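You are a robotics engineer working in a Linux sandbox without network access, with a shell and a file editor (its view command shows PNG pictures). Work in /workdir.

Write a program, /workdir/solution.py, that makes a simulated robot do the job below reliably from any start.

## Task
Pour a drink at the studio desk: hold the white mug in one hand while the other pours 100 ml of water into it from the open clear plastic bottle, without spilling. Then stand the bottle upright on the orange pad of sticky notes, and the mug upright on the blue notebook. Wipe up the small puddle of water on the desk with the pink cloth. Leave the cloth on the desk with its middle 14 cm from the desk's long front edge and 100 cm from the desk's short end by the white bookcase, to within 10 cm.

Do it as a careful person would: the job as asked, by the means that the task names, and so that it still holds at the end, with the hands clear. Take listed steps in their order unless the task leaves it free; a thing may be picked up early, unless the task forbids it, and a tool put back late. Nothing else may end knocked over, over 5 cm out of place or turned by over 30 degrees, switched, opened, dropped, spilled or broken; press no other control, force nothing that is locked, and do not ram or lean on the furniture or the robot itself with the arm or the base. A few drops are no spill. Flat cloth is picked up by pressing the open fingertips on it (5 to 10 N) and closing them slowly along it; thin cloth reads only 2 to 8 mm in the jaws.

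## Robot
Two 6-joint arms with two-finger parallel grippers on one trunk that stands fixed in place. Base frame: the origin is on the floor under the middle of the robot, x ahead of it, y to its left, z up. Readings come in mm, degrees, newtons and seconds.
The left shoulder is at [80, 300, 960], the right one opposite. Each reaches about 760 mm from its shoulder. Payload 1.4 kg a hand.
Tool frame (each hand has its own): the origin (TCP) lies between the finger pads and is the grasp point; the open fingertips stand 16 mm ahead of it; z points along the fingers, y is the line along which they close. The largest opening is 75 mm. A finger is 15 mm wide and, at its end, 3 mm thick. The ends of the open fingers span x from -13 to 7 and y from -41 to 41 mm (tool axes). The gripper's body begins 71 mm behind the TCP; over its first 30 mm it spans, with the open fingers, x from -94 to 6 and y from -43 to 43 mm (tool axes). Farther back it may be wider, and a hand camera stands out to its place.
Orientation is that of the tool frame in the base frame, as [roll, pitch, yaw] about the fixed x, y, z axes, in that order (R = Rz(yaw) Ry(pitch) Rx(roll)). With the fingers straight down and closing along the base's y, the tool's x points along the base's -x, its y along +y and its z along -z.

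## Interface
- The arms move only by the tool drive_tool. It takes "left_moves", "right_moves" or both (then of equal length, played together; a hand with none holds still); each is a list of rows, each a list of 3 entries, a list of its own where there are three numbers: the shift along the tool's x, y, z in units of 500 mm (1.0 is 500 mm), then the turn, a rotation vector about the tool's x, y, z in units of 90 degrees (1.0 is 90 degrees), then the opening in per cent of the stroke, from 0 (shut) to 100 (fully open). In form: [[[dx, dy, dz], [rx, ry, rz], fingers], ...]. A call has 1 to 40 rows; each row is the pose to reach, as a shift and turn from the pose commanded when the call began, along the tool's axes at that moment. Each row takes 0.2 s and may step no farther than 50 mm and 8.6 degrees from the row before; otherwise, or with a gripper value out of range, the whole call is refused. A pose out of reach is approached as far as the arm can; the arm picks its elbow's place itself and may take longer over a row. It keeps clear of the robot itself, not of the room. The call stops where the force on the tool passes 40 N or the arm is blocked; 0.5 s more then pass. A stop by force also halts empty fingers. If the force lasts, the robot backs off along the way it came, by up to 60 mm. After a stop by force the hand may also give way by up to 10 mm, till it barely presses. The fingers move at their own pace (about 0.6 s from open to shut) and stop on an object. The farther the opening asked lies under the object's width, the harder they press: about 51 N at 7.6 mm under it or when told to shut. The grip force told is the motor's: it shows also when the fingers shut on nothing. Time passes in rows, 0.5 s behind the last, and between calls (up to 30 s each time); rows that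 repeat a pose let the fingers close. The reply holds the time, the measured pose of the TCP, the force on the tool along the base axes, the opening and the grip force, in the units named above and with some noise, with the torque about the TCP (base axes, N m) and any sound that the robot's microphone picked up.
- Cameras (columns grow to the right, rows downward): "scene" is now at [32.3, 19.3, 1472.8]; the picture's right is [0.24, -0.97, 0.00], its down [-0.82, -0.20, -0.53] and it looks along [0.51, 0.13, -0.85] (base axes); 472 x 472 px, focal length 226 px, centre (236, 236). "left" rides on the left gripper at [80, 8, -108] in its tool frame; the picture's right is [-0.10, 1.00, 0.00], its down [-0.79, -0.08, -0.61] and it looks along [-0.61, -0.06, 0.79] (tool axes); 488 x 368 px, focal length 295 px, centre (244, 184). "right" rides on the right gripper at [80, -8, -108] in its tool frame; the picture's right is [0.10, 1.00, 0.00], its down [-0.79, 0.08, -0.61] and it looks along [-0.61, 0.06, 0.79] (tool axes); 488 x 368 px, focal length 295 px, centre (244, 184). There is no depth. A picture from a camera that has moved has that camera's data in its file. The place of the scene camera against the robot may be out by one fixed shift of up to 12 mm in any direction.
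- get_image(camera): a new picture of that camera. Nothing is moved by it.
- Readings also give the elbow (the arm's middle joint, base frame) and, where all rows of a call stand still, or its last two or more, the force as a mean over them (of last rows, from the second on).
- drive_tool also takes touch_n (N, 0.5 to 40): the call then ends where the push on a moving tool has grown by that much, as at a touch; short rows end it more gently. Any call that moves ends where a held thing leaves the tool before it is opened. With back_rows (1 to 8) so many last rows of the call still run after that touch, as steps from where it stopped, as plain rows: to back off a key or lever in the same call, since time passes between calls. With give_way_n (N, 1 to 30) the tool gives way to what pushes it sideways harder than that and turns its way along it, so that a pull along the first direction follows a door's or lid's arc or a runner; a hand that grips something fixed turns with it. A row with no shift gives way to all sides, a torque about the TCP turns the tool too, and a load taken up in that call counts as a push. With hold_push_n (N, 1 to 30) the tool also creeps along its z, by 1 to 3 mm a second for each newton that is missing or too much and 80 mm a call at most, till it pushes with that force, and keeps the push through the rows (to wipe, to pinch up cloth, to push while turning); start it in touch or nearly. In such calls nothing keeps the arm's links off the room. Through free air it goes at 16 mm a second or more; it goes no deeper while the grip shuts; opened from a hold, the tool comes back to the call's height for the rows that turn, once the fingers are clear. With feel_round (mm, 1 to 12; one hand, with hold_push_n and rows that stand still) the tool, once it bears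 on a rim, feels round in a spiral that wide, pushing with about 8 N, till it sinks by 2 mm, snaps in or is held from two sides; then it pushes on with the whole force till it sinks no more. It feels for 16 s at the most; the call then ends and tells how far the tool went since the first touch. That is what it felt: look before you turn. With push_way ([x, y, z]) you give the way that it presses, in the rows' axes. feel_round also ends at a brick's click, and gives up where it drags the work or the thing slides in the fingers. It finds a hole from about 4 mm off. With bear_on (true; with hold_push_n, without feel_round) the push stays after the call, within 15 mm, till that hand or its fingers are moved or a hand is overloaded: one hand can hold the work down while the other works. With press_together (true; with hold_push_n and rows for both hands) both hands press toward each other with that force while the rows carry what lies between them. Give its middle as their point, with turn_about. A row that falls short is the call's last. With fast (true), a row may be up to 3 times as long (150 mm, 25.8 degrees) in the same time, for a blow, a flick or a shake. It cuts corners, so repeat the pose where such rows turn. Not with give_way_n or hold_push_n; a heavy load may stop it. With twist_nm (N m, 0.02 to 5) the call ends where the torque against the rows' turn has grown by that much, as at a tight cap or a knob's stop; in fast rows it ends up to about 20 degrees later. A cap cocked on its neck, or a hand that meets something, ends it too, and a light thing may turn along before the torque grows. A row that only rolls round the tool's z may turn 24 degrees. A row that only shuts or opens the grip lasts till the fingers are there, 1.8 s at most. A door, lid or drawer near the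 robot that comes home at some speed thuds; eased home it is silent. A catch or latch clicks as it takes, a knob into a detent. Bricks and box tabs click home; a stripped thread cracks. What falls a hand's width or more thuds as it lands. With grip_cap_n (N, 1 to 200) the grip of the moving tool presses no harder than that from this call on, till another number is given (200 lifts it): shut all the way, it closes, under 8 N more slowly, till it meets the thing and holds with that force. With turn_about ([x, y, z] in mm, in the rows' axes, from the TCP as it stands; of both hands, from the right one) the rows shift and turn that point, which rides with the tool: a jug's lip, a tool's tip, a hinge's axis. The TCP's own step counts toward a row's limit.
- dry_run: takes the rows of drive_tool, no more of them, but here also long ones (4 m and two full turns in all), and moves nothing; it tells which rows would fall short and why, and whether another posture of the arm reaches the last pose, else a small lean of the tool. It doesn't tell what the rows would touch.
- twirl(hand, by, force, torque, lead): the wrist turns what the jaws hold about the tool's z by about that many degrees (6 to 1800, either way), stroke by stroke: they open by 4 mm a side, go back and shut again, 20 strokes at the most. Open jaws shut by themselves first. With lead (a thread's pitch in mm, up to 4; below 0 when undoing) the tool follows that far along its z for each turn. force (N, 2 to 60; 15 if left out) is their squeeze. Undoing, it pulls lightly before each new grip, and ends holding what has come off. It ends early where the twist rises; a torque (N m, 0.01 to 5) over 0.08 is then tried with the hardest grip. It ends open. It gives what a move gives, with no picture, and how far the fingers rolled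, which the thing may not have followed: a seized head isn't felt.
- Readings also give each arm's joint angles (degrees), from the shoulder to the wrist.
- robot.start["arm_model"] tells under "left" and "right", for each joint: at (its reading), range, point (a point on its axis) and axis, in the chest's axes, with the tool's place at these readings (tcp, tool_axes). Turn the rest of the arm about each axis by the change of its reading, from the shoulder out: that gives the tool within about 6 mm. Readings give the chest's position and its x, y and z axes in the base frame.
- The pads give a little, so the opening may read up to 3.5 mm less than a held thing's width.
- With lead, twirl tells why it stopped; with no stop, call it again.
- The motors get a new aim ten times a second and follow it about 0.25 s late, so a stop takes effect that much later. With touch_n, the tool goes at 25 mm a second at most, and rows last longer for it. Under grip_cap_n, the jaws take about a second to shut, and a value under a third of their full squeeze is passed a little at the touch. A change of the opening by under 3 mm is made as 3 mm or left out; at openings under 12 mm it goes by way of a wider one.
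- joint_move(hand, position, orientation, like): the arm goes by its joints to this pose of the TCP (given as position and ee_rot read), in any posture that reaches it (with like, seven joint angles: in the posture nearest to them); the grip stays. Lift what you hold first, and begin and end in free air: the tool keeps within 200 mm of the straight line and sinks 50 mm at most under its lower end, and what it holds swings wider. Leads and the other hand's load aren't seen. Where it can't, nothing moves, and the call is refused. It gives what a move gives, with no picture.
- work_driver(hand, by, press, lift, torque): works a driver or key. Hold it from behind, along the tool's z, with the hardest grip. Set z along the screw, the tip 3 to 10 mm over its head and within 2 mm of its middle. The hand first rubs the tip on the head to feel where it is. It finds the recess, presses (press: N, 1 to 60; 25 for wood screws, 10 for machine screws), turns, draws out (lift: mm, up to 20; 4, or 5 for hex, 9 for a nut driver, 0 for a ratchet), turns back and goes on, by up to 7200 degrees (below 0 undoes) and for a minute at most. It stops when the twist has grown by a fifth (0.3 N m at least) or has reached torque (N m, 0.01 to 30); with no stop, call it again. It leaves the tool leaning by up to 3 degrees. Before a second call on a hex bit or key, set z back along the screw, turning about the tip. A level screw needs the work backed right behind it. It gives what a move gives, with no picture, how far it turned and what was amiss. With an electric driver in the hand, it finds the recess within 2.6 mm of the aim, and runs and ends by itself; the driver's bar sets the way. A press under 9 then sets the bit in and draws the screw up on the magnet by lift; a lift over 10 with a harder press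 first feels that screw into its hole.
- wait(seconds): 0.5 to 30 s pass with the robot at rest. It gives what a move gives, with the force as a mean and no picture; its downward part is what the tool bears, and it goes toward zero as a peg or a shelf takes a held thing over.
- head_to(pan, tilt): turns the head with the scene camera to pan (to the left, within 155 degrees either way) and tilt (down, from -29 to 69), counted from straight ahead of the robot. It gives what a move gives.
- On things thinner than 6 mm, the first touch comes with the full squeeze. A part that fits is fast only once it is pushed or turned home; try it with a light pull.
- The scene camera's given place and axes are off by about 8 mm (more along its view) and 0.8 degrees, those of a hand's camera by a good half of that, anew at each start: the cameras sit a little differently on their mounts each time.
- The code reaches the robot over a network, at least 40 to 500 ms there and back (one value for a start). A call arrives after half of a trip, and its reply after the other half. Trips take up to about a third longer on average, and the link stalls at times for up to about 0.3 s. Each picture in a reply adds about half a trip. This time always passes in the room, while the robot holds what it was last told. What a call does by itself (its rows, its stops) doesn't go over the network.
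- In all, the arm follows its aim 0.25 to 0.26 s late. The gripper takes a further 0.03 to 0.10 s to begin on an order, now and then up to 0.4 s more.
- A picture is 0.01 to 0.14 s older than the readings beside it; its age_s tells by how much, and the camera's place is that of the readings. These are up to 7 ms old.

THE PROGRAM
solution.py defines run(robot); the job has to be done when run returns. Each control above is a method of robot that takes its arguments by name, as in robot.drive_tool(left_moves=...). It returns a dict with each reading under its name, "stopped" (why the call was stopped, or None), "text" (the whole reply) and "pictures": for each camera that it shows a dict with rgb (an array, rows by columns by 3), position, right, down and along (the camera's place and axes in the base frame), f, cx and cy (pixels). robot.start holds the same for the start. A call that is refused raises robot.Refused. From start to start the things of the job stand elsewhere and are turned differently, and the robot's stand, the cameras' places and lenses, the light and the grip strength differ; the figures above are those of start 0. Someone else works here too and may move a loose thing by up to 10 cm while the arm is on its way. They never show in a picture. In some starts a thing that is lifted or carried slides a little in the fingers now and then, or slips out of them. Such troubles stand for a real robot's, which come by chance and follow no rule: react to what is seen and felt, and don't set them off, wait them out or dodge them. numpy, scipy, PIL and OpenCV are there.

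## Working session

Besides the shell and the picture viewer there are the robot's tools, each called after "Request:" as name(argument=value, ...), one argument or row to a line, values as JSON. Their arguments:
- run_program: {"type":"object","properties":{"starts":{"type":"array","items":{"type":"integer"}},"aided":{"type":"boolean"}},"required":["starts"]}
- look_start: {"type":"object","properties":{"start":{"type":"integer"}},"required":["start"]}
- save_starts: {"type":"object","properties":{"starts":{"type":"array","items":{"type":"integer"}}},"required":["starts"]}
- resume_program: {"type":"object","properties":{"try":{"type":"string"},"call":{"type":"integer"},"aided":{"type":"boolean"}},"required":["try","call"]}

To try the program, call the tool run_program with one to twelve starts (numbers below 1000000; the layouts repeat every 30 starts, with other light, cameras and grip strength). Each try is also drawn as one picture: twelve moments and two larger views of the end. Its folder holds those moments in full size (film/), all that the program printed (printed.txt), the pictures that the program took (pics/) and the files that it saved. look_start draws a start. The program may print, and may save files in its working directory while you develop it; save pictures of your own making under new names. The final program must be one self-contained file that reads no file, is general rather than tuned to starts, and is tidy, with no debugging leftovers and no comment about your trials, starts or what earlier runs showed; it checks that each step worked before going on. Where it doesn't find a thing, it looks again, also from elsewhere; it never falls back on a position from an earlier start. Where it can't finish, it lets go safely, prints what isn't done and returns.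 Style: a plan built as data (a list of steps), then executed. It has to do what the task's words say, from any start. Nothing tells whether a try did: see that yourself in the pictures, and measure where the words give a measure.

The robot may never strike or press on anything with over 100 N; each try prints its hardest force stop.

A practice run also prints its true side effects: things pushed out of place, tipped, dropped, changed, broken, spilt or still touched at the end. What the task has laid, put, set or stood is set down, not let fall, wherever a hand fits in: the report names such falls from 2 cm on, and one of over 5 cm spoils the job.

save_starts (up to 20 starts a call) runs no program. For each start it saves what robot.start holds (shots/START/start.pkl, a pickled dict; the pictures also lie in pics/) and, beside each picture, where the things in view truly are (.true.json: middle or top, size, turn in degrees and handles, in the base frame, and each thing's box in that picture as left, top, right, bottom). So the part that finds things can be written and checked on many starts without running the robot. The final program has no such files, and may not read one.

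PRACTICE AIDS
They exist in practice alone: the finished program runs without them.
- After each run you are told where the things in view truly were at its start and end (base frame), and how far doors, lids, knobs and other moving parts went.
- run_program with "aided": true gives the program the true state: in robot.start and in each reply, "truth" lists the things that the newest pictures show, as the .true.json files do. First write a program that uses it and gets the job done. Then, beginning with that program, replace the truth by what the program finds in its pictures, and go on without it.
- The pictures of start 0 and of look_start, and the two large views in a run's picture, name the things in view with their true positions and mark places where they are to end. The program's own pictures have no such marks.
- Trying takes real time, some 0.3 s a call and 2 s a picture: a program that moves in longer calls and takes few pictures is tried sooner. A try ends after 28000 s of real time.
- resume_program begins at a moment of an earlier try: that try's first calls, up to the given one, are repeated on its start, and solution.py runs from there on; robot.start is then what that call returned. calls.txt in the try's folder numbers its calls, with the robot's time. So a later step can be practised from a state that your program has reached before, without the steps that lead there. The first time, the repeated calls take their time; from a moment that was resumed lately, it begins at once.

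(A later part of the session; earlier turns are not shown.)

```bash
cd /workdir; ls; cat mk.sh; wc -l src/*; cat src/a_geo.py
```

```text
__pycache__
dev
mk.sh
pics
runs
shots
solution.py
src
start0
tab.py
v
cat src/[a-z]_*.py > solution.py; python3 -m py_compile solution.py
  235 src/a_geo.py
  408 src/b_vis.py
  106 src/c_rig.py
  206 src/d_job.py
   28 src/z_tap.py
  983 total
"""Pour a drink at the studio desk, put bottle and mug in their places, and wipe up the puddle.

Lengths are in mm and angles in degrees; a pose is a 4 x 4 matrix in the robot's base frame.
The left hand holds the mug by its rim, so that its camera sees the water rise; the right hand pours.
"""
from collections import namedtuple

import cv2
import numpy as np
from scipy.spatial.transform import Rotation as Rot

DESK_Z = 750.0
MUG_R, MUG_INNER, MUG_H, MUG_FLOOR = 39.0, 35.0, 95.0, 6.0
BOTTLE_R, BOTTLE_H = 32.0, 213.0
LABEL = (65.2, 114.5)
RING_R, RING = 13.2, (198.5, 202.0)
PAD = (76.0, 76.0, 10.0)
NOTEBOOK = (148.0, 210.0, 17.0)
STROKE = 75.0
WORK_AREA = np.array([560.0, 0.0, 0.0])
UP = np.array([0.0, 0.0, 1.0])


class Trouble(Exception):
    """A step did not work."""


# ---------------------------------------------------------------- geometry

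def normed(v):
    return v / np.maximum(np.linalg.norm(v, axis=-1, keepdims=True), 1e-9)


def length(v):
    return float(np.linalg.norm(v))


def at(point, z):
    return np.array([point[0], point[1], z], float)


def toward(angle):
    return np.array([np.cos(np.radians(angle)), np.sin(np.radians(angle)), 0.0])


def bearing(v):
    return float(np.degrees(np.arctan2(v[1], v[0])))


def wrapped(angle):
    return (angle + 180) % 360 - 180


def lean_of(axis):
    return float(np.degrees(np.arccos(np.clip(axis[2], -1, 1))))


def turn(vector):
    return cv2.Rodrigues(np.radians(np.asarray(vector, float)))[0]


def turn_of(R):
    return Rot.from_matrix(R).as_rotvec(degrees=True)


def upright(axis):
    """The least turn that sets an axis upright."""
    return turn(normed(np.cross(axis, UP)) * lean_of(axis))


def pose(R, p):
    T = np.eye(4)
    T[:3, :3], T[:3, 3] = R, p
    return T


def placed(T, points):
    return np.asarray(points, float) @ T[:3, :3].T + T[:3, 3]


def shifted(T, shift):
    return pose(T[:3, :3], T[:3, 3] + shift)


def backed(T, distance):
    return shifted(T, -distance * T[:3, 2])


def between(A, B, share):
    R = turn(share * turn_of(B[:3, :3] @ A[:3, :3].T)) @ A[:3, :3]
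    return pose(R, A[:3, 3] + share * (B[:3, 3] - A[:3, 3]))


def apart(A, B):
    """The shift and the turn between two poses."""
    return length(B[:3, 3] - A[:3, 3]), length(turn_of(B[:3, :3] @ A[:3, :3].T))


def pointing(heading, pitch=90.0):
    """Tool axes with the fingers along a heading, pitched below the horizon, and the camera behind or under them."""
    return turn(heading * UP) @ turn([0, pitch - 90, 0]) @ np.diag([-1.0, 1.0, -1.0])


# ---------------------------------------------------------------- arms and their errors

class Arm:
    """One arm's chain of joints. Its error is an offset of each joint and a shift of the whole."""

    TURNING = [0, 1, 3, 4, 5, 6]

    def __init__(self, start, hand):
        model, chest = start["arm_model"][hand], np.array(start["chest position"])
        self.home = np.array(model["at"])[self.TURNING]
        self.range = np.array(model["range"])[self.TURNING]
        self.points = np.array(model["point"])[self.TURNING] + chest
        self.axes = normed(np.array(model["axis"])[self.TURNING])
        self.home_tool = pose(Rot.from_matrix(np.array(model["tool_axes"]).T).as_matrix(), model["tcp"] + chest)
        self.foot = at(self.points[0], 0)
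        self.error = np.zeros(9)
        home_miss = np.column_stack([np.radians(np.cross(self.axes, self.home_tool[:3, 3] - self.points)).T, np.eye(3)])
        self.prior = np.vstack([np.diag(1 / np.array([1.2, 1.6, 1.0, 4.0, 2.2, 2.8, 15, 15, 15])), home_miss / 4.5])

    def chain(self, joints, error):
        """The tool's pose, and a point on and the direction of each joint's axis."""
        R, p, points, axes = np.eye(3), error[6:], [], []
        for point, axis, angle in zip(self.points, self.axes, joints + error[:6] - self.home):
            points.append(R @ point + p)
            axes.append(R @ axis)
            R = R @ turn(axis * angle)
            p = points[-1] - R @ point
        return pose(R, p) @ self.home_tool, np.array(points), np.array(axes)

    def tool(self, joints):
        return self.chain(joints, self.error)[0]

    def as_read(self, joints):
        return self.chain(joints, np.zeros(9))[0]

    def reach(self, goal, near=None, margin=0.5, error=None):
        """The joint readings that bring the tool nearest to a pose, and by how much it misses."""
        joints = np.array(self.home if near is None else near, float)
        low, high = self.range[:, 0] + margin, self.range[:, 1] - margin
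        for _ in range(40):
            T, points, axes = self.chain(joints, self.error if error is None else error)
            miss = np.r_[goal[:3, 3] - T[:3, 3], 100 * cv2.Rodrigues(goal[:3, :3] @ T[:3, :3].T)[0].ravel()]
            J = np.vstack([np.cross(axes, T[:3, 3] - points).T, 100 * axes.T])
            for _ in range(2):
                step = np.degrees(np.linalg.solve(J.T @ J + 30 * np.eye(6), J.T @ miss))
                J = J * ~(((joints <= low) & (step < 0)) | ((joints >= high) & (step > 0)))
            last, joints = joints, np.clip(joints + step * min(1, 20 / max(np.abs(step).max(), 1e-9)), low, high)
            if np.abs(joints - last).max() < 0.005:
                break
        return joints, length(miss)

    def can_reach(self, goal, margin=2.0):
        return self.reach(goal, margin=margin)[1] < 0.5


class Head:
    """The scene camera. Its error is a turn on its mount and a shift."""

    def __init__(self):
        self.error = np.zeros(6)
        self.prior = np.diag(1 / np.array([0.6, 0.6, 0.6, 9, 9, 9]))

    def chain(self, given, error):
        T = pose(given[:3, :3] @ turn(error[:3]), given[:3, 3] + error[3:])
        return T, np.tile(T[:3, 3], (3, 1)), T[:3, :3].T


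Sighting = namedtuple("Sighting", "camera reading centre axis weights lean spot level")


class Survey:
    """Fits the errors of the arms and the scene camera to all sightings of things that stand upright on the desk."""

    def __init__(self, carriers):
        self.carriers = carriers
        self.sightings = []
        self.spots = []
        self.spot_of = {}

    def forget(self, name):
        self.spot_of.pop(name, None)

    def place(self, name):
        return self.spots[self.spot_of[name]].copy()

    def add(self, name, view, centre, axis, level, lean):
        """Take in a sighting; a thing that is not where it was counts as moved."""
        T = self.carriers[view.camera].chain(view.reading, self.carriers[view.camera].error)[0]
        sight, distance = normed(centre - view.p), length(centre - view.p)
        along_sight = np.outer(sight, sight)
        weights = (np.eye(3) - along_sight) / (1.2 + 0.5 * distance / view.f) + along_sight / (1.2 + (distance / 180) ** 3)
        new = Sighting(view.camera, view.reading, placed(np.linalg.inv(T), centre), axis @ T[:3, :3], weights, lean,
                       len(self.spots), level)
        choices = [(new, self.spots + [at(centre, level)], 14.0)]
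        if name in self.spot_of:
            choices.append((new._replace(spot=self.spot_of[name]), self.spots, 0.0))
        fits = [(*self.fit(self.sightings + [sighting], spots), sighting, price) for sighting, spots, price in choices]
        _, errors, self.spots, sighting, _ = min(fits, key=lambda fit: fit[0] + fit[4])
        for camera, error in errors.items():
            self.carriers[camera].error = error
        self.sightings.append(sighting)
        self.spot_of[name] = sighting.spot

    def fit(self, sightings, spots):
        sizes = np.cumsum([0] + [len(carrier.error) for carrier in self.carriers.values()])
        part = {camera: slice(*sizes[i:i + 2]) for i, camera in enumerate(self.carriers)}
        x = np.concatenate([carrier.error for carrier in self.carriers.values()] + [spot[:2] for spot in spots])
        for _ in range(4):
            rows, misses = [], []
            for camera, carrier in self.carriers.items():
                rows.append(np.zeros((len(carrier.prior), len(x))))
                rows[-1][:, part[camera]] = carrier.prior
                misses.append(carrier.prior @ x[part[camera]])
            for seen in sightings:
                T, points, axes = self.carriers[seen.camera].chain(seen.reading, x[part[seen.camera]])
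                centre, axis = placed(T, seen.centre), T[:3, :3] @ seen.axis
                spot = slice(sizes[-1] + 2 * seen.spot, sizes[-1] + 2 * seen.spot + 2)
                lean_miss = np.degrees(axis[:2]) / seen.lean
                trust = (1 + lean_miss @ lean_miss / 4) ** -0.5
                J = np.zeros((5, len(x)))
                J[:3, part[seen.camera]] = seen.weights @ np.column_stack([np.radians(np.cross(axes, centre - points)).T, np.eye(3)])
                J[3:, part[seen.camera]] = np.pad(np.cross(axes, axis).T[:2], ((0, 0), (0, 3))) * trust / seen.lean
                J[:3, spot] = -seen.weights[:, :2]
                rows.append(J)
                misses.append(np.r_[seen.weights @ (centre - at(x[spot], seen.level)), trust * lean_miss])
            J, miss = np.vstack(rows), np.concatenate(misses)
            step = np.linalg.solve(J.T @ J, -J.T @ miss)
            x = x + step
        spots = [at(xy, spot[2]) for xy, spot in zip(x[sizes[-1]:].reshape(-1, 2), spots)]
        return length(miss + J @ step) ** 2, {camera: x[part[camera]] for camera in part}, spots
```

```bash
cd /workdir; cat src/b_vis.py
```

```text
# ---------------------------------------------------------------- pictures

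def paint(red_green, green_blue, spread):
    """A feature that is the brightness where the colour is the given one."""
    def feature(r, g, b):
        off = (r - g - red_green) ** 2 + (g - b - green_blue) ** 2
        return np.exp(np.maximum(r, b) - 0.5 * (off / spread ** 2) ** 2) / 140
    return feature


FEATURES = {
    "light": lambda r, g, b: 0.6 * r + 0.4 * g,
    "orange": lambda r, g, b: np.minimum(r - b, 4 * (r - g) + 0.15),
    "green": lambda r, g, b: g - 0.5 * np.maximum(r, b) - 0.5 * r,
    "warm": lambda r, g, b: r - b,
    "water": lambda r, g, b: b - 0.6 * r,
    "pad": paint(0.25, 0.33, 0.17),
    "notebook": paint(-0.54, -0.55, 0.24),
    "cloth": paint(0.22, -0.15, 0.15),
}


def camera_pose(picture):
    axes = np.array([picture["right"], picture["down"], picture["along"]], float).T
    return pose(Rot.from_matrix(axes).as_matrix(), picture["position"])


class View:
    """One picture, the pose of its camera, and which of its pixels the hand leaves open."""

    def __init__(self, picture, T, camera, reading):
        self.rgb = np.asarray(picture["rgb"])
        self.R, self.p = T[:3, :3], T[:3, 3]
        self.camera, self.reading = camera, reading
        self.f = float(picture["f"])
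        self.c = np.array([picture["cx"], picture["cy"]], float) - 0.5
        self.open = np.ones(self.rgb.shape[:2], np.float32)
        self.cache = {}

    def feature(self, name, blur):
        if blur not in self.cache:
            smooth = cv2.GaussianBlur(self.rgb.astype(np.float32), (0, 0), blur)
            self.cache[blur] = np.log(smooth + 12).transpose(2, 0, 1)
        if (name, blur) not in self.cache:
            self.cache[name, blur] = FEATURES[name](*self.cache[blur]).astype(np.float32)
        return self.cache[name, blur]

    def project(self, points):
        local = (points - self.p) @ self.R
        return self.c + self.f * local[..., :2] / np.maximum(local[..., 2:], 5.0)

    def on_level(self, uv, z):
        uv = (np.asarray(uv, float) - self.c) / self.f
        ray = np.concatenate([uv, np.ones_like(uv[..., :1])], -1) @ self.R.T
        return self.p + ray * (z - self.p[2]) / np.minimum(ray[..., 2:], -1e-3)

    def hull(self, points):
        mask = np.zeros_like(self.open)
        cv2.fillConvexPoly(mask, cv2.convexHull(np.round(np.clip(self.project(points), -3000, 3000)).astype(np.int32)), 1.0)
        return mask

    def hide_hand(self, tool, width):
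        finger = np.array([(6, -1, 18), (-9, -1, 18), (6, 5, 18), (8, 8, -15), (8, 19, -55), (8, -1, -55), (-61, -1, -47)], float)
        body = [(x, side * (width / 2 + 19), z) for x, z in ((6, -56), (6, -90), (-60, -47), (-94, -71)) for side in (-1, 1)]
        for part in (body, finger + (0, width / 2, 0), (finger + (0, width / 2, 0)) * (1, -1, 1)):
            self.open *= 1 - self.hull(placed(tool, part))

    def pixel_at(self, point):
        return length(point - self.p) / self.f


def sample(image, uv, outside=cv2.BORDER_REPLICATE):
    flat = np.ascontiguousarray(uv.reshape(-1, uv.shape[-2], 2), np.float32)
    values = cv2.remap(image, flat, None, cv2.INTER_LINEAR, borderMode=outside)
    return values.reshape(uv.shape[:-1] + image.shape[2:])


class Outline:
    """Edge points of a model; across each, one feature rises (with a contrast below 0: rises or falls)."""

    def __init__(self):
        self.parts = []

    def add(self, points, way, feature, contrast, weight=1.0):
        self.parts.append((points, normed(np.broadcast_to(way, points.shape)), feature, contrast, weight))
        return self

    def score(self, view, R, p, blur):
        """For each of many poses: how well the points that are in view lie on their edges."""
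        total = in_view = 0
        for points, way, feature, contrast, weight in self.parts:
            world = points @ R.transpose(0, 2, 1) + p[:, None]
            uv = view.project(world)
            step = normed(view.project(world + way @ R.transpose(0, 2, 1)) - uv) * (0.4 + blur)
            image = view.feature(feature, blur)
            rise = (sample(image, uv + step) - sample(image, uv - step)) / abs(contrast)
            rise = rise if contrast > 0 else np.abs(rise)
            seen = weight * sample(view.open, uv, cv2.BORDER_CONSTANT)
            total = total + (seen * rise / np.sqrt(1 + np.abs(rise) ** 1.5)).sum(1)
            in_view = in_view + seen.sum(1)
        count = sum(len(part[0]) * part[4] for part in self.parts)
        return total / (0.4 * count + 0.6 * in_view)


def climb(score, start, spread, blurs, prior=None, rounds=7, count=240):
    """Cross-entropy search for the best parameters, from coarse to fine."""
    rng = np.random.default_rng(0)
    best = np.array(start, float)
    cov = np.diag(np.square(spread))
    for blur in blurs:
        for _ in range(rounds):
            tries = best + rng.standard_normal((count, len(best))) @ np.linalg.cholesky(cov + 1e-8 * np.eye(len(best))).T
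            values = score(tries, blur)
            if prior is not None:
                values = values - 0.004 * (((tries - start) / prior) ** 2).sum(1)
            elite = tries[np.argsort(-values)[:count // 8]]
            cov = 0.25 * cov + 0.75 * (elite - best).T @ (elite - best) / len(elite)
            best = elite.mean(0)
        cov = 2 * cov + np.diag(np.square(spread)) * 0.01
    return best, float(score(best[None], blurs[-1])[0])


def grid(centre, reach, step, levels=(0.0,)):
    ticks = np.arange(-(reach // step), reach // step + 1) * step
    offsets = np.stack(np.meshgrid(ticks, ticks, levels), -1).reshape(-1, 3)
    return centre + offsets[np.linalg.norm(offsets[:, :2], axis=1) <= reach]


def peaks(places, values, gap, count):
    found, values = [], values.copy()
    for _ in range(count):
        found.append(places[np.argmax(values)])
        values[np.linalg.norm(places - found[-1], axis=1) < gap] = -np.inf
    return found


def around(radius, z, first=-180, last=180, count=24):
    angle = np.radians(first + (last - first) * (np.arange(count) + 0.5) / count)
    out = np.stack([np.cos(angle), np.sin(angle), 0 * angle], 1)
    return out * radius + [0, 0, z], out


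def flanks(radius, low, high, distance, count):
    angle = np.arccos(min(radius / distance, 0.9))
    out = np.repeat([[np.cos(angle), np.sin(angle), 0], [np.cos(angle), -np.sin(angle), 0]], count, 0)
    return out * radius + np.outer(np.tile(np.linspace(low, high, count), 2), UP), out


def facing(centres, axes, eye):
    """Frames of round things: z along the axis, x toward the eye."""
    z = normed(np.broadcast_to(axes, np.shape(centres)))
    y = normed(np.cross(z, eye - centres))
    return np.stack([np.cross(y, z), y, z], -1)


def seen_from(view, centre, axis):
    offset = view.p - centre
    return length(np.cross(offset, axis)), offset @ axis


def mug_outline(eye):
    """The mug about the middle of its rim, as seen from eye = (distance from the axis, height)."""
    shape = Outline()
    points, out = flanks(MUG_R, -86, -8, eye[0], 12)
    shape.add(points, -out, "light", 0.35)
    points, out = around(MUG_R - 1.0, 1.5 - MUG_H, -70, 70, 14)
    shape.add(points, 0.6 * UP - out, "light", 0.35)
    points, out = around(MUG_R - 0.3, -1.0, 80, 280, 22)
    shape.add(points, -out, "light", 0.35)
    points, out = around(MUG_R - 0.5, -1.0, -80, 80, 16)
    shape.add(points, -out, "light", 0.12, 0.5)
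    points, out = around(MUG_INNER + 0.5, -0.7, -110, 110, 22)
    return shape.add(points, out, "light", 0.2)


def bottle_outline(eye):
    """The bottle about the middle of its foot: from near by its label and neck ring, from afar its water too."""
    shape = Outline()
    points, out = flanks(BOTTLE_R, LABEL[0] + 2, LABEL[1] - 2, eye[0], 12)
    label_top = around(BOTTLE_R, LABEL[1] - 1.5, -72, 72, 16)[0]
    label_foot = around(BOTTLE_R, LABEL[0], -72, 72, 16)[0]
    if np.hypot(*eye) > 650:
        shape.add(points, -out, "light", 0.4).add(label_top, -UP, "light", 0.25, 0.7).add(label_foot, UP, "green", 0.1, 0.5)
        points, out = flanks(BOTTLE_R, 12, LABEL[0] - 5, eye[0], 8)
        shape.add(points, -out, "light", 0.25, 0.6)
        points, out = around(BOTTLE_R - 2, 3, -70, 70, 12)
        shape.add(points, UP - out, "light", 0.25, 0.6)
        points, out = around(BOTTLE_R, LABEL[1], 110, 250, 12)
        shape.add(points, -out, "light", 0.25, 0.6)
        points, out = around(RING_R + 3, np.mean(RING), count=16)
        return shape.add(points, -out, "orange", 0.25, 1.6)
    shape.add(points, -out, "light", -0.25, 0.6).add(points, -out, "orange", -0.12, 0.4)
    shape.add(label_top, -UP, "light", 0.3).add(label_top, UP, "green", 0.1, 0.4)
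    shape.add(label_top + 1.5 * UP, -UP, "green", 0.1, 0.4).add(label_foot, UP, "green", 0.15, 1.3)
    shape.add(around(RING_R, RING[0], -65, 65, 8)[0], UP, "orange", 0.2, 1.5)
    shape.add(around(RING_R, RING[1], -65, 65, 8)[0], -UP, "orange", 0.2, 1.5)
    points, out = flanks(RING_R, RING[0] + 1.5, RING[1] - 1.5, eye[0], 2)
    return shape.add(points, -out, "orange", 0.2, 1.5)


def finger_outline():
    """The edges of the open fingers, in tool axes."""
    shape = Outline()
    for side in (np.array([1, 1, 1]), np.array([1, -1, 1])):
        back = np.vstack([np.linspace((2.6, 40.2, 13), (5.4, 42.9, -14), 10), np.linspace((5.5, 43.6, -18), (6, 53.5, -52), 10)])
        shape.add(back * side, side * (0.3, 1, 0), "light", 0.25)
        shape.add(np.linspace((-9, 37.5, 14), (-45, 37.5, -32), 12) * side, side * (0, -1, 0), "light", -0.25, 0.7)
        shape.add(np.linspace((2, 38.5, 16), (3, 39, 16), 3) * side, (0, 0, 1), "light", -0.25)
    return shape


def fit_fingers(views, mount):
    """How far the open fingers truly stand from where a camera on this mount expects them, in tool axes."""
    shape = finger_outline()
    tools = [pose(view.R, view.p) @ np.linalg.inv(mount) for view in views]

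    def score(x, blur):
        return sum(shape.score(view, np.broadcast_to(T[:3, :3], (len(x), 3, 3)), placed(T, x), blur)
                   for view, T in zip(views, tools)) / len(views)

    places = grid(np.zeros(3), 15, 2.5, np.arange(-15, 15.1, 2.5))
    starts = peaks(places, score(places, 2.0), 7, 3)
    return max((climb(score, start, [2, 1.5, 2], (1.5, 0.7)) for start in starts), key=lambda fit: fit[1])


Fit = namedtuple("Fit", "centre axes score")
Doubt = namedtuple("Doubt", "height lean")


def best_of(fits):
    return max(fits, key=lambda fit: fit.score)


def blurs_for(view, point):
    return (2.0, 1.2, 0.7) if view.pixel_at(point) < 2.2 else (1.0, 0.6)


class Round:
    """A round thing: its outline, the height of its origin over its foot, and that of its middle over the origin."""

    def __init__(self, outline, origin, middle, least, lean):
        self.outline, self.origin, self.middle, self.least, self.lean = outline, origin, middle, least, lean

    def refine(self, view, centre, axis, shift, lean, finest=2):
        """Refine place and axis; shift and lean tell how unsure they are."""
        shape = self.outline(seen_from(view, centre, axis))
        frame = facing(centre, axis, view.p)

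        def poses(x):
            axes = normed(axis + np.radians(x[:, 3:]) @ frame[:, :2].T)
            centres = centre + self.middle * (axis - axes) + x[:, :3]
            return facing(centres, axes, view.p), centres

        spread = np.r_[np.broadcast_to(shift, 3), lean, lean]
        best, score = climb(lambda x, blur: shape.score(view, *poses(x), blur), np.zeros(5), 0.4 * spread,
                            blurs_for(view, centre)[-finest:], spread)
        R, p = poses(best[None])
        return Fit(p[0], R[0], score)

    def search(self, view, places, axis, blur, lean, count):
        shape = self.outline(seen_from(view, places.mean(0), axis))
        values = np.concatenate([shape.score(view, facing(some, axis, view.p), some, blur)
                                 for some in np.array_split(places, 1 + len(places) // 8000)])
        shift = (5, 5, 2 if view.camera == "scene" else 5)
        return best_of([self.refine(view, place, axis, shift, lean) for place in peaks(places, values, 8, count)])

    def close_by(self, view, near, axis, lean, reach=14):
        """Search finely all round a place."""
        step = max(2.0, 1.5 * view.pixel_at(near))
        levels = np.arange(-reach, reach + 0.1, step) if view.camera != "scene" else (0.0,)
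        return self.search(view, grid(near, reach, step, levels), axis, 1.2, lean, 3)

    def find(self, view, near, reach, doubt):
        """Search round a place for the thing standing upright."""
        fit = self.close_by(view, near, UP, doubt.lean)
        if fit.score < self.least + 0.2:
            blur = blurs_for(view, near)[0]
            step = max(view.pixel_at(near) * blur, reach / 85)
            levels = np.arange(-2 * doubt.height, 2 * doubt.height + 0.1, 4) if view.camera != "scene" else (0.0,)
            places = grid(near, reach, step * (1.5 if len(levels) > 5 else 1), levels)
            fit = best_of([fit, self.search(view, places, UP, blur, doubt.lean, 5)])
        if view.camera == "scene":
            return fit
        axes = [normed(UP + np.radians(doubt.lean) * toward(way)) for way in range(0, 360, 90)]
        middle = fit.centre + self.middle * fit.axes[:, 2]
        return best_of([fit] + [self.refine(view, middle - self.middle * axis, axis, 5, doubt.lean) for axis in axes])


class Slab:
    """A flat box of one colour; its origin is the middle of its top."""

    def __init__(self, size, colour, contrast, least):
        self.size, self.colour, self.origin, self.least, self.lean = size, colour, size[2], least, 30.0
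        self.shape = Outline()
        half = np.array([size[0], size[1], 0]) / 2
        for out, side in (((1, 0, 0), (0, 1, 0)), ((0, 1, 0), (1, 0, 0))):
            for sign in (1, -1):
                middle, run = sign * half * out, 0.88 * half * side
                self.shape.add(np.linspace(middle - run, middle + run, 12), -sign * np.array(out), colour, contrast)

    def find(self, view, near, reach, doubt):
        blurs = blurs_for(view, near)
        places = grid(near, reach, max(1.5 * view.pixel_at(near) * blurs[0], reach / 70))
        colour = sample(view.feature(self.colour, blurs[0]), view.project(places[None]), cv2.BORDER_CONSTANT)[0]
        places = places[np.argsort(-colour)[:700]]
        yaws = np.arange(0, 90 if self.size[0] == self.size[1] else 180, 7.5)
        tries = np.column_stack([np.repeat(places, len(yaws), 0), np.tile(yaws, len(places))])
        spread = np.array([5, 5, doubt.height, 4])

        def score(x, blur):
            return self.shape.score(view, Rot.from_euler("z", x[:, 3:], degrees=True).as_matrix(), x[:, :3], blur)

        fits = [climb(score, start, 0.6 * spread, blurs, spread) for start in peaks(tries, score(tries, blurs[0]), 25, 3)]
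        best, value = max(fits, key=lambda fit: fit[1])
        return Fit(best[:3], turn(best[3] * UP), value)


THINGS = {
    "mug": Round(mug_outline, MUG_H, -MUG_H / 2, 0.5, 0.9),
    "bottle": Round(bottle_outline, 0.0, 100.0, 0.38, 1.5),
    "pad": Slab(PAD, "pad", 0.6, 0.35),
    "notebook": Slab(NOTEBOOK, "notebook", 0.4, 0.35),
}
HANDLE_WAYS = np.arange(0, 360, 5)


def handle_evidence(view, rim):
    """For each bearing: how much a light handle shows there beside the mug's body."""
    body = np.vstack([around(MUG_R + 2, z)[0] + rim for z in (0, -MUG_H)])
    free = view.open * (1 - view.hull(body))
    light = view.feature("light", 1.0)
    bow = np.radians(np.linspace(-60, 75, 16))
    evidence = []
    for way in HANDLE_WAYS:
        line = rim + np.outer(MUG_R + 33 * np.cos(bow), toward(way)) + np.outer(29 * np.sin(bow) - 45, UP)
        uv = view.project(line)
        across = normed(np.gradient(uv, axis=0))[:, ::-1] * (1, -1) * 11 / view.pixel_at(rim)
        lines = np.stack([uv, uv + across, uv - across])
        values, seen = sample(light, lines), sample(free, lines, cv2.BORDER_CONSTANT)
        beside = (values[1:] * seen[1:]).sum(0) / np.maximum(seen[1:].sum(0), 1e-6)
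        seen = seen[0] * (seen[1:].sum(0) > 0.5)
        evidence.append((np.clip(values[0] - beside, -0.6, 0.6) * seen).sum() / (4 + seen.sum()))
    return np.array(evidence)


def neck_outline(eye):
    """The orange ring of the bottle's neck about its middle, seen from near."""
    shape = Outline()
    for side in (-1, 1):
        shape.add(around(RING_R, side * np.ptp(RING) / 2, -70, 70, 16)[0], -side * UP, "orange", 0.3)
    points, out = flanks(RING_R, -1.0, 1.0, eye[0], 2)
    return shape.add(points, -out, "orange", 0.3)


NECK = Round(neck_outline, 0.0, 0.0, 0.5, None)


def water_level(view, mug):
    """The height of the water over the foot of a mug with this pose, and how clearly its edge shows."""
    rim, axis = mug[:3, 3], mug[:3, 2]
    axes = facing(rim, axis, view.p)
    heights = np.arange(MUG_FLOOR + 3, 70, 0.25)
    ring = around(MUG_INNER, 0, 100, 260, 60)[0] @ axes.T
    edges = rim + (heights[:, None, None] - MUG_H - ring[:, 2:] / axis[2]) * axis + ring
    uv = view.project(edges)
    across = normed(np.gradient(uv, axis=1))[..., ::-1] * (1, -1)
    across *= 1.2 * np.sign((across * (view.project(edges - axis) - uv)).sum(-1, keepdims=True))
    image = view.feature("water", 0.8)
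    seen = sample(view.open * view.hull(around(MUG_INNER - 1.5, 0, count=48)[0] @ axes.T + rim), uv)
    rise = np.clip(sample(image, uv + across) - sample(image, uv - across), -0.08, 0.08) / 0.08
    clearness = np.convolve((rise * seen).sum(1) / (8 + seen.sum(1)), np.hanning(9) / 4, "same")
    return heights[np.argmax(clearness)], clearness.max()


def find_desk(view):
    """The desk's pose: at its front right corner, x along the front edge to that corner, y to the back."""
    warm, light = view.feature("warm", 1.0), view.feature("light", 1.0)

    def step(image, points, out):
        rise = sample(image, view.project(points + 12 * out), cv2.BORDER_REFLECT) - sample(image, view.project(points - 12 * out), cv2.BORDER_REFLECT)
        return np.clip(rise / 0.3, -1, 1).mean(-1)

    def front(yaw):
        starts = at(WORK_AREA, DESK_Z) - np.arange(-100, 500, 4.0)[:, None] * toward(yaw + 90)
        values = step(warm, starts[:, None] + np.linspace(-350, 550, 60)[:, None] * toward(yaw), -toward(yaw + 90))
        return values.max(), yaw, starts[np.argmax(values)]

    front_score, yaw, start = max((front(yaw) for yaw in np.arange(-100, 0, 0.5)), key=lambda line: line[0])
    corners = start + np.arange(300, 1300, 4.0)[:, None] * toward(yaw)
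    ends = corners[:, None] + np.linspace(20, 650, 60)[:, None] * toward(yaw + 90)
    values = (step(warm, ends, toward(yaw)) + step(light, ends, toward(yaw))) / 2
    return pose(turn(yaw * UP), corners[np.argmax(values)]), min(front_score, values.max())


def cloth_patch(view):
    """The points of the largest pink patch, taken to lie on the desk."""
    pink = (view.feature("cloth", 1.0) * view.open > 0.22).astype(np.uint8)
    count, labels, stats, _ = cv2.connectedComponentsWithStats(cv2.morphologyEx(pink, cv2.MORPH_CLOSE, np.ones((3, 3))))
    best = np.zeros((0, 3))
    for label in 1 + np.argsort(-stats[1:, cv2.CC_STAT_AREA])[:4]:
        rough = view.on_level(np.argwhere(labels == label)[:, ::-1].mean(0), DESK_Z + 10)
        places = grid(rough, 260, 4.0)
        inside = sample((labels == label).astype(np.float32), view.project(places[None]), cv2.BORDER_CONSTANT)[0] > 0.5
        if inside.sum() > len(best) and length(rough[:2]) < 1100:
            best = places[inside]
    return best
```

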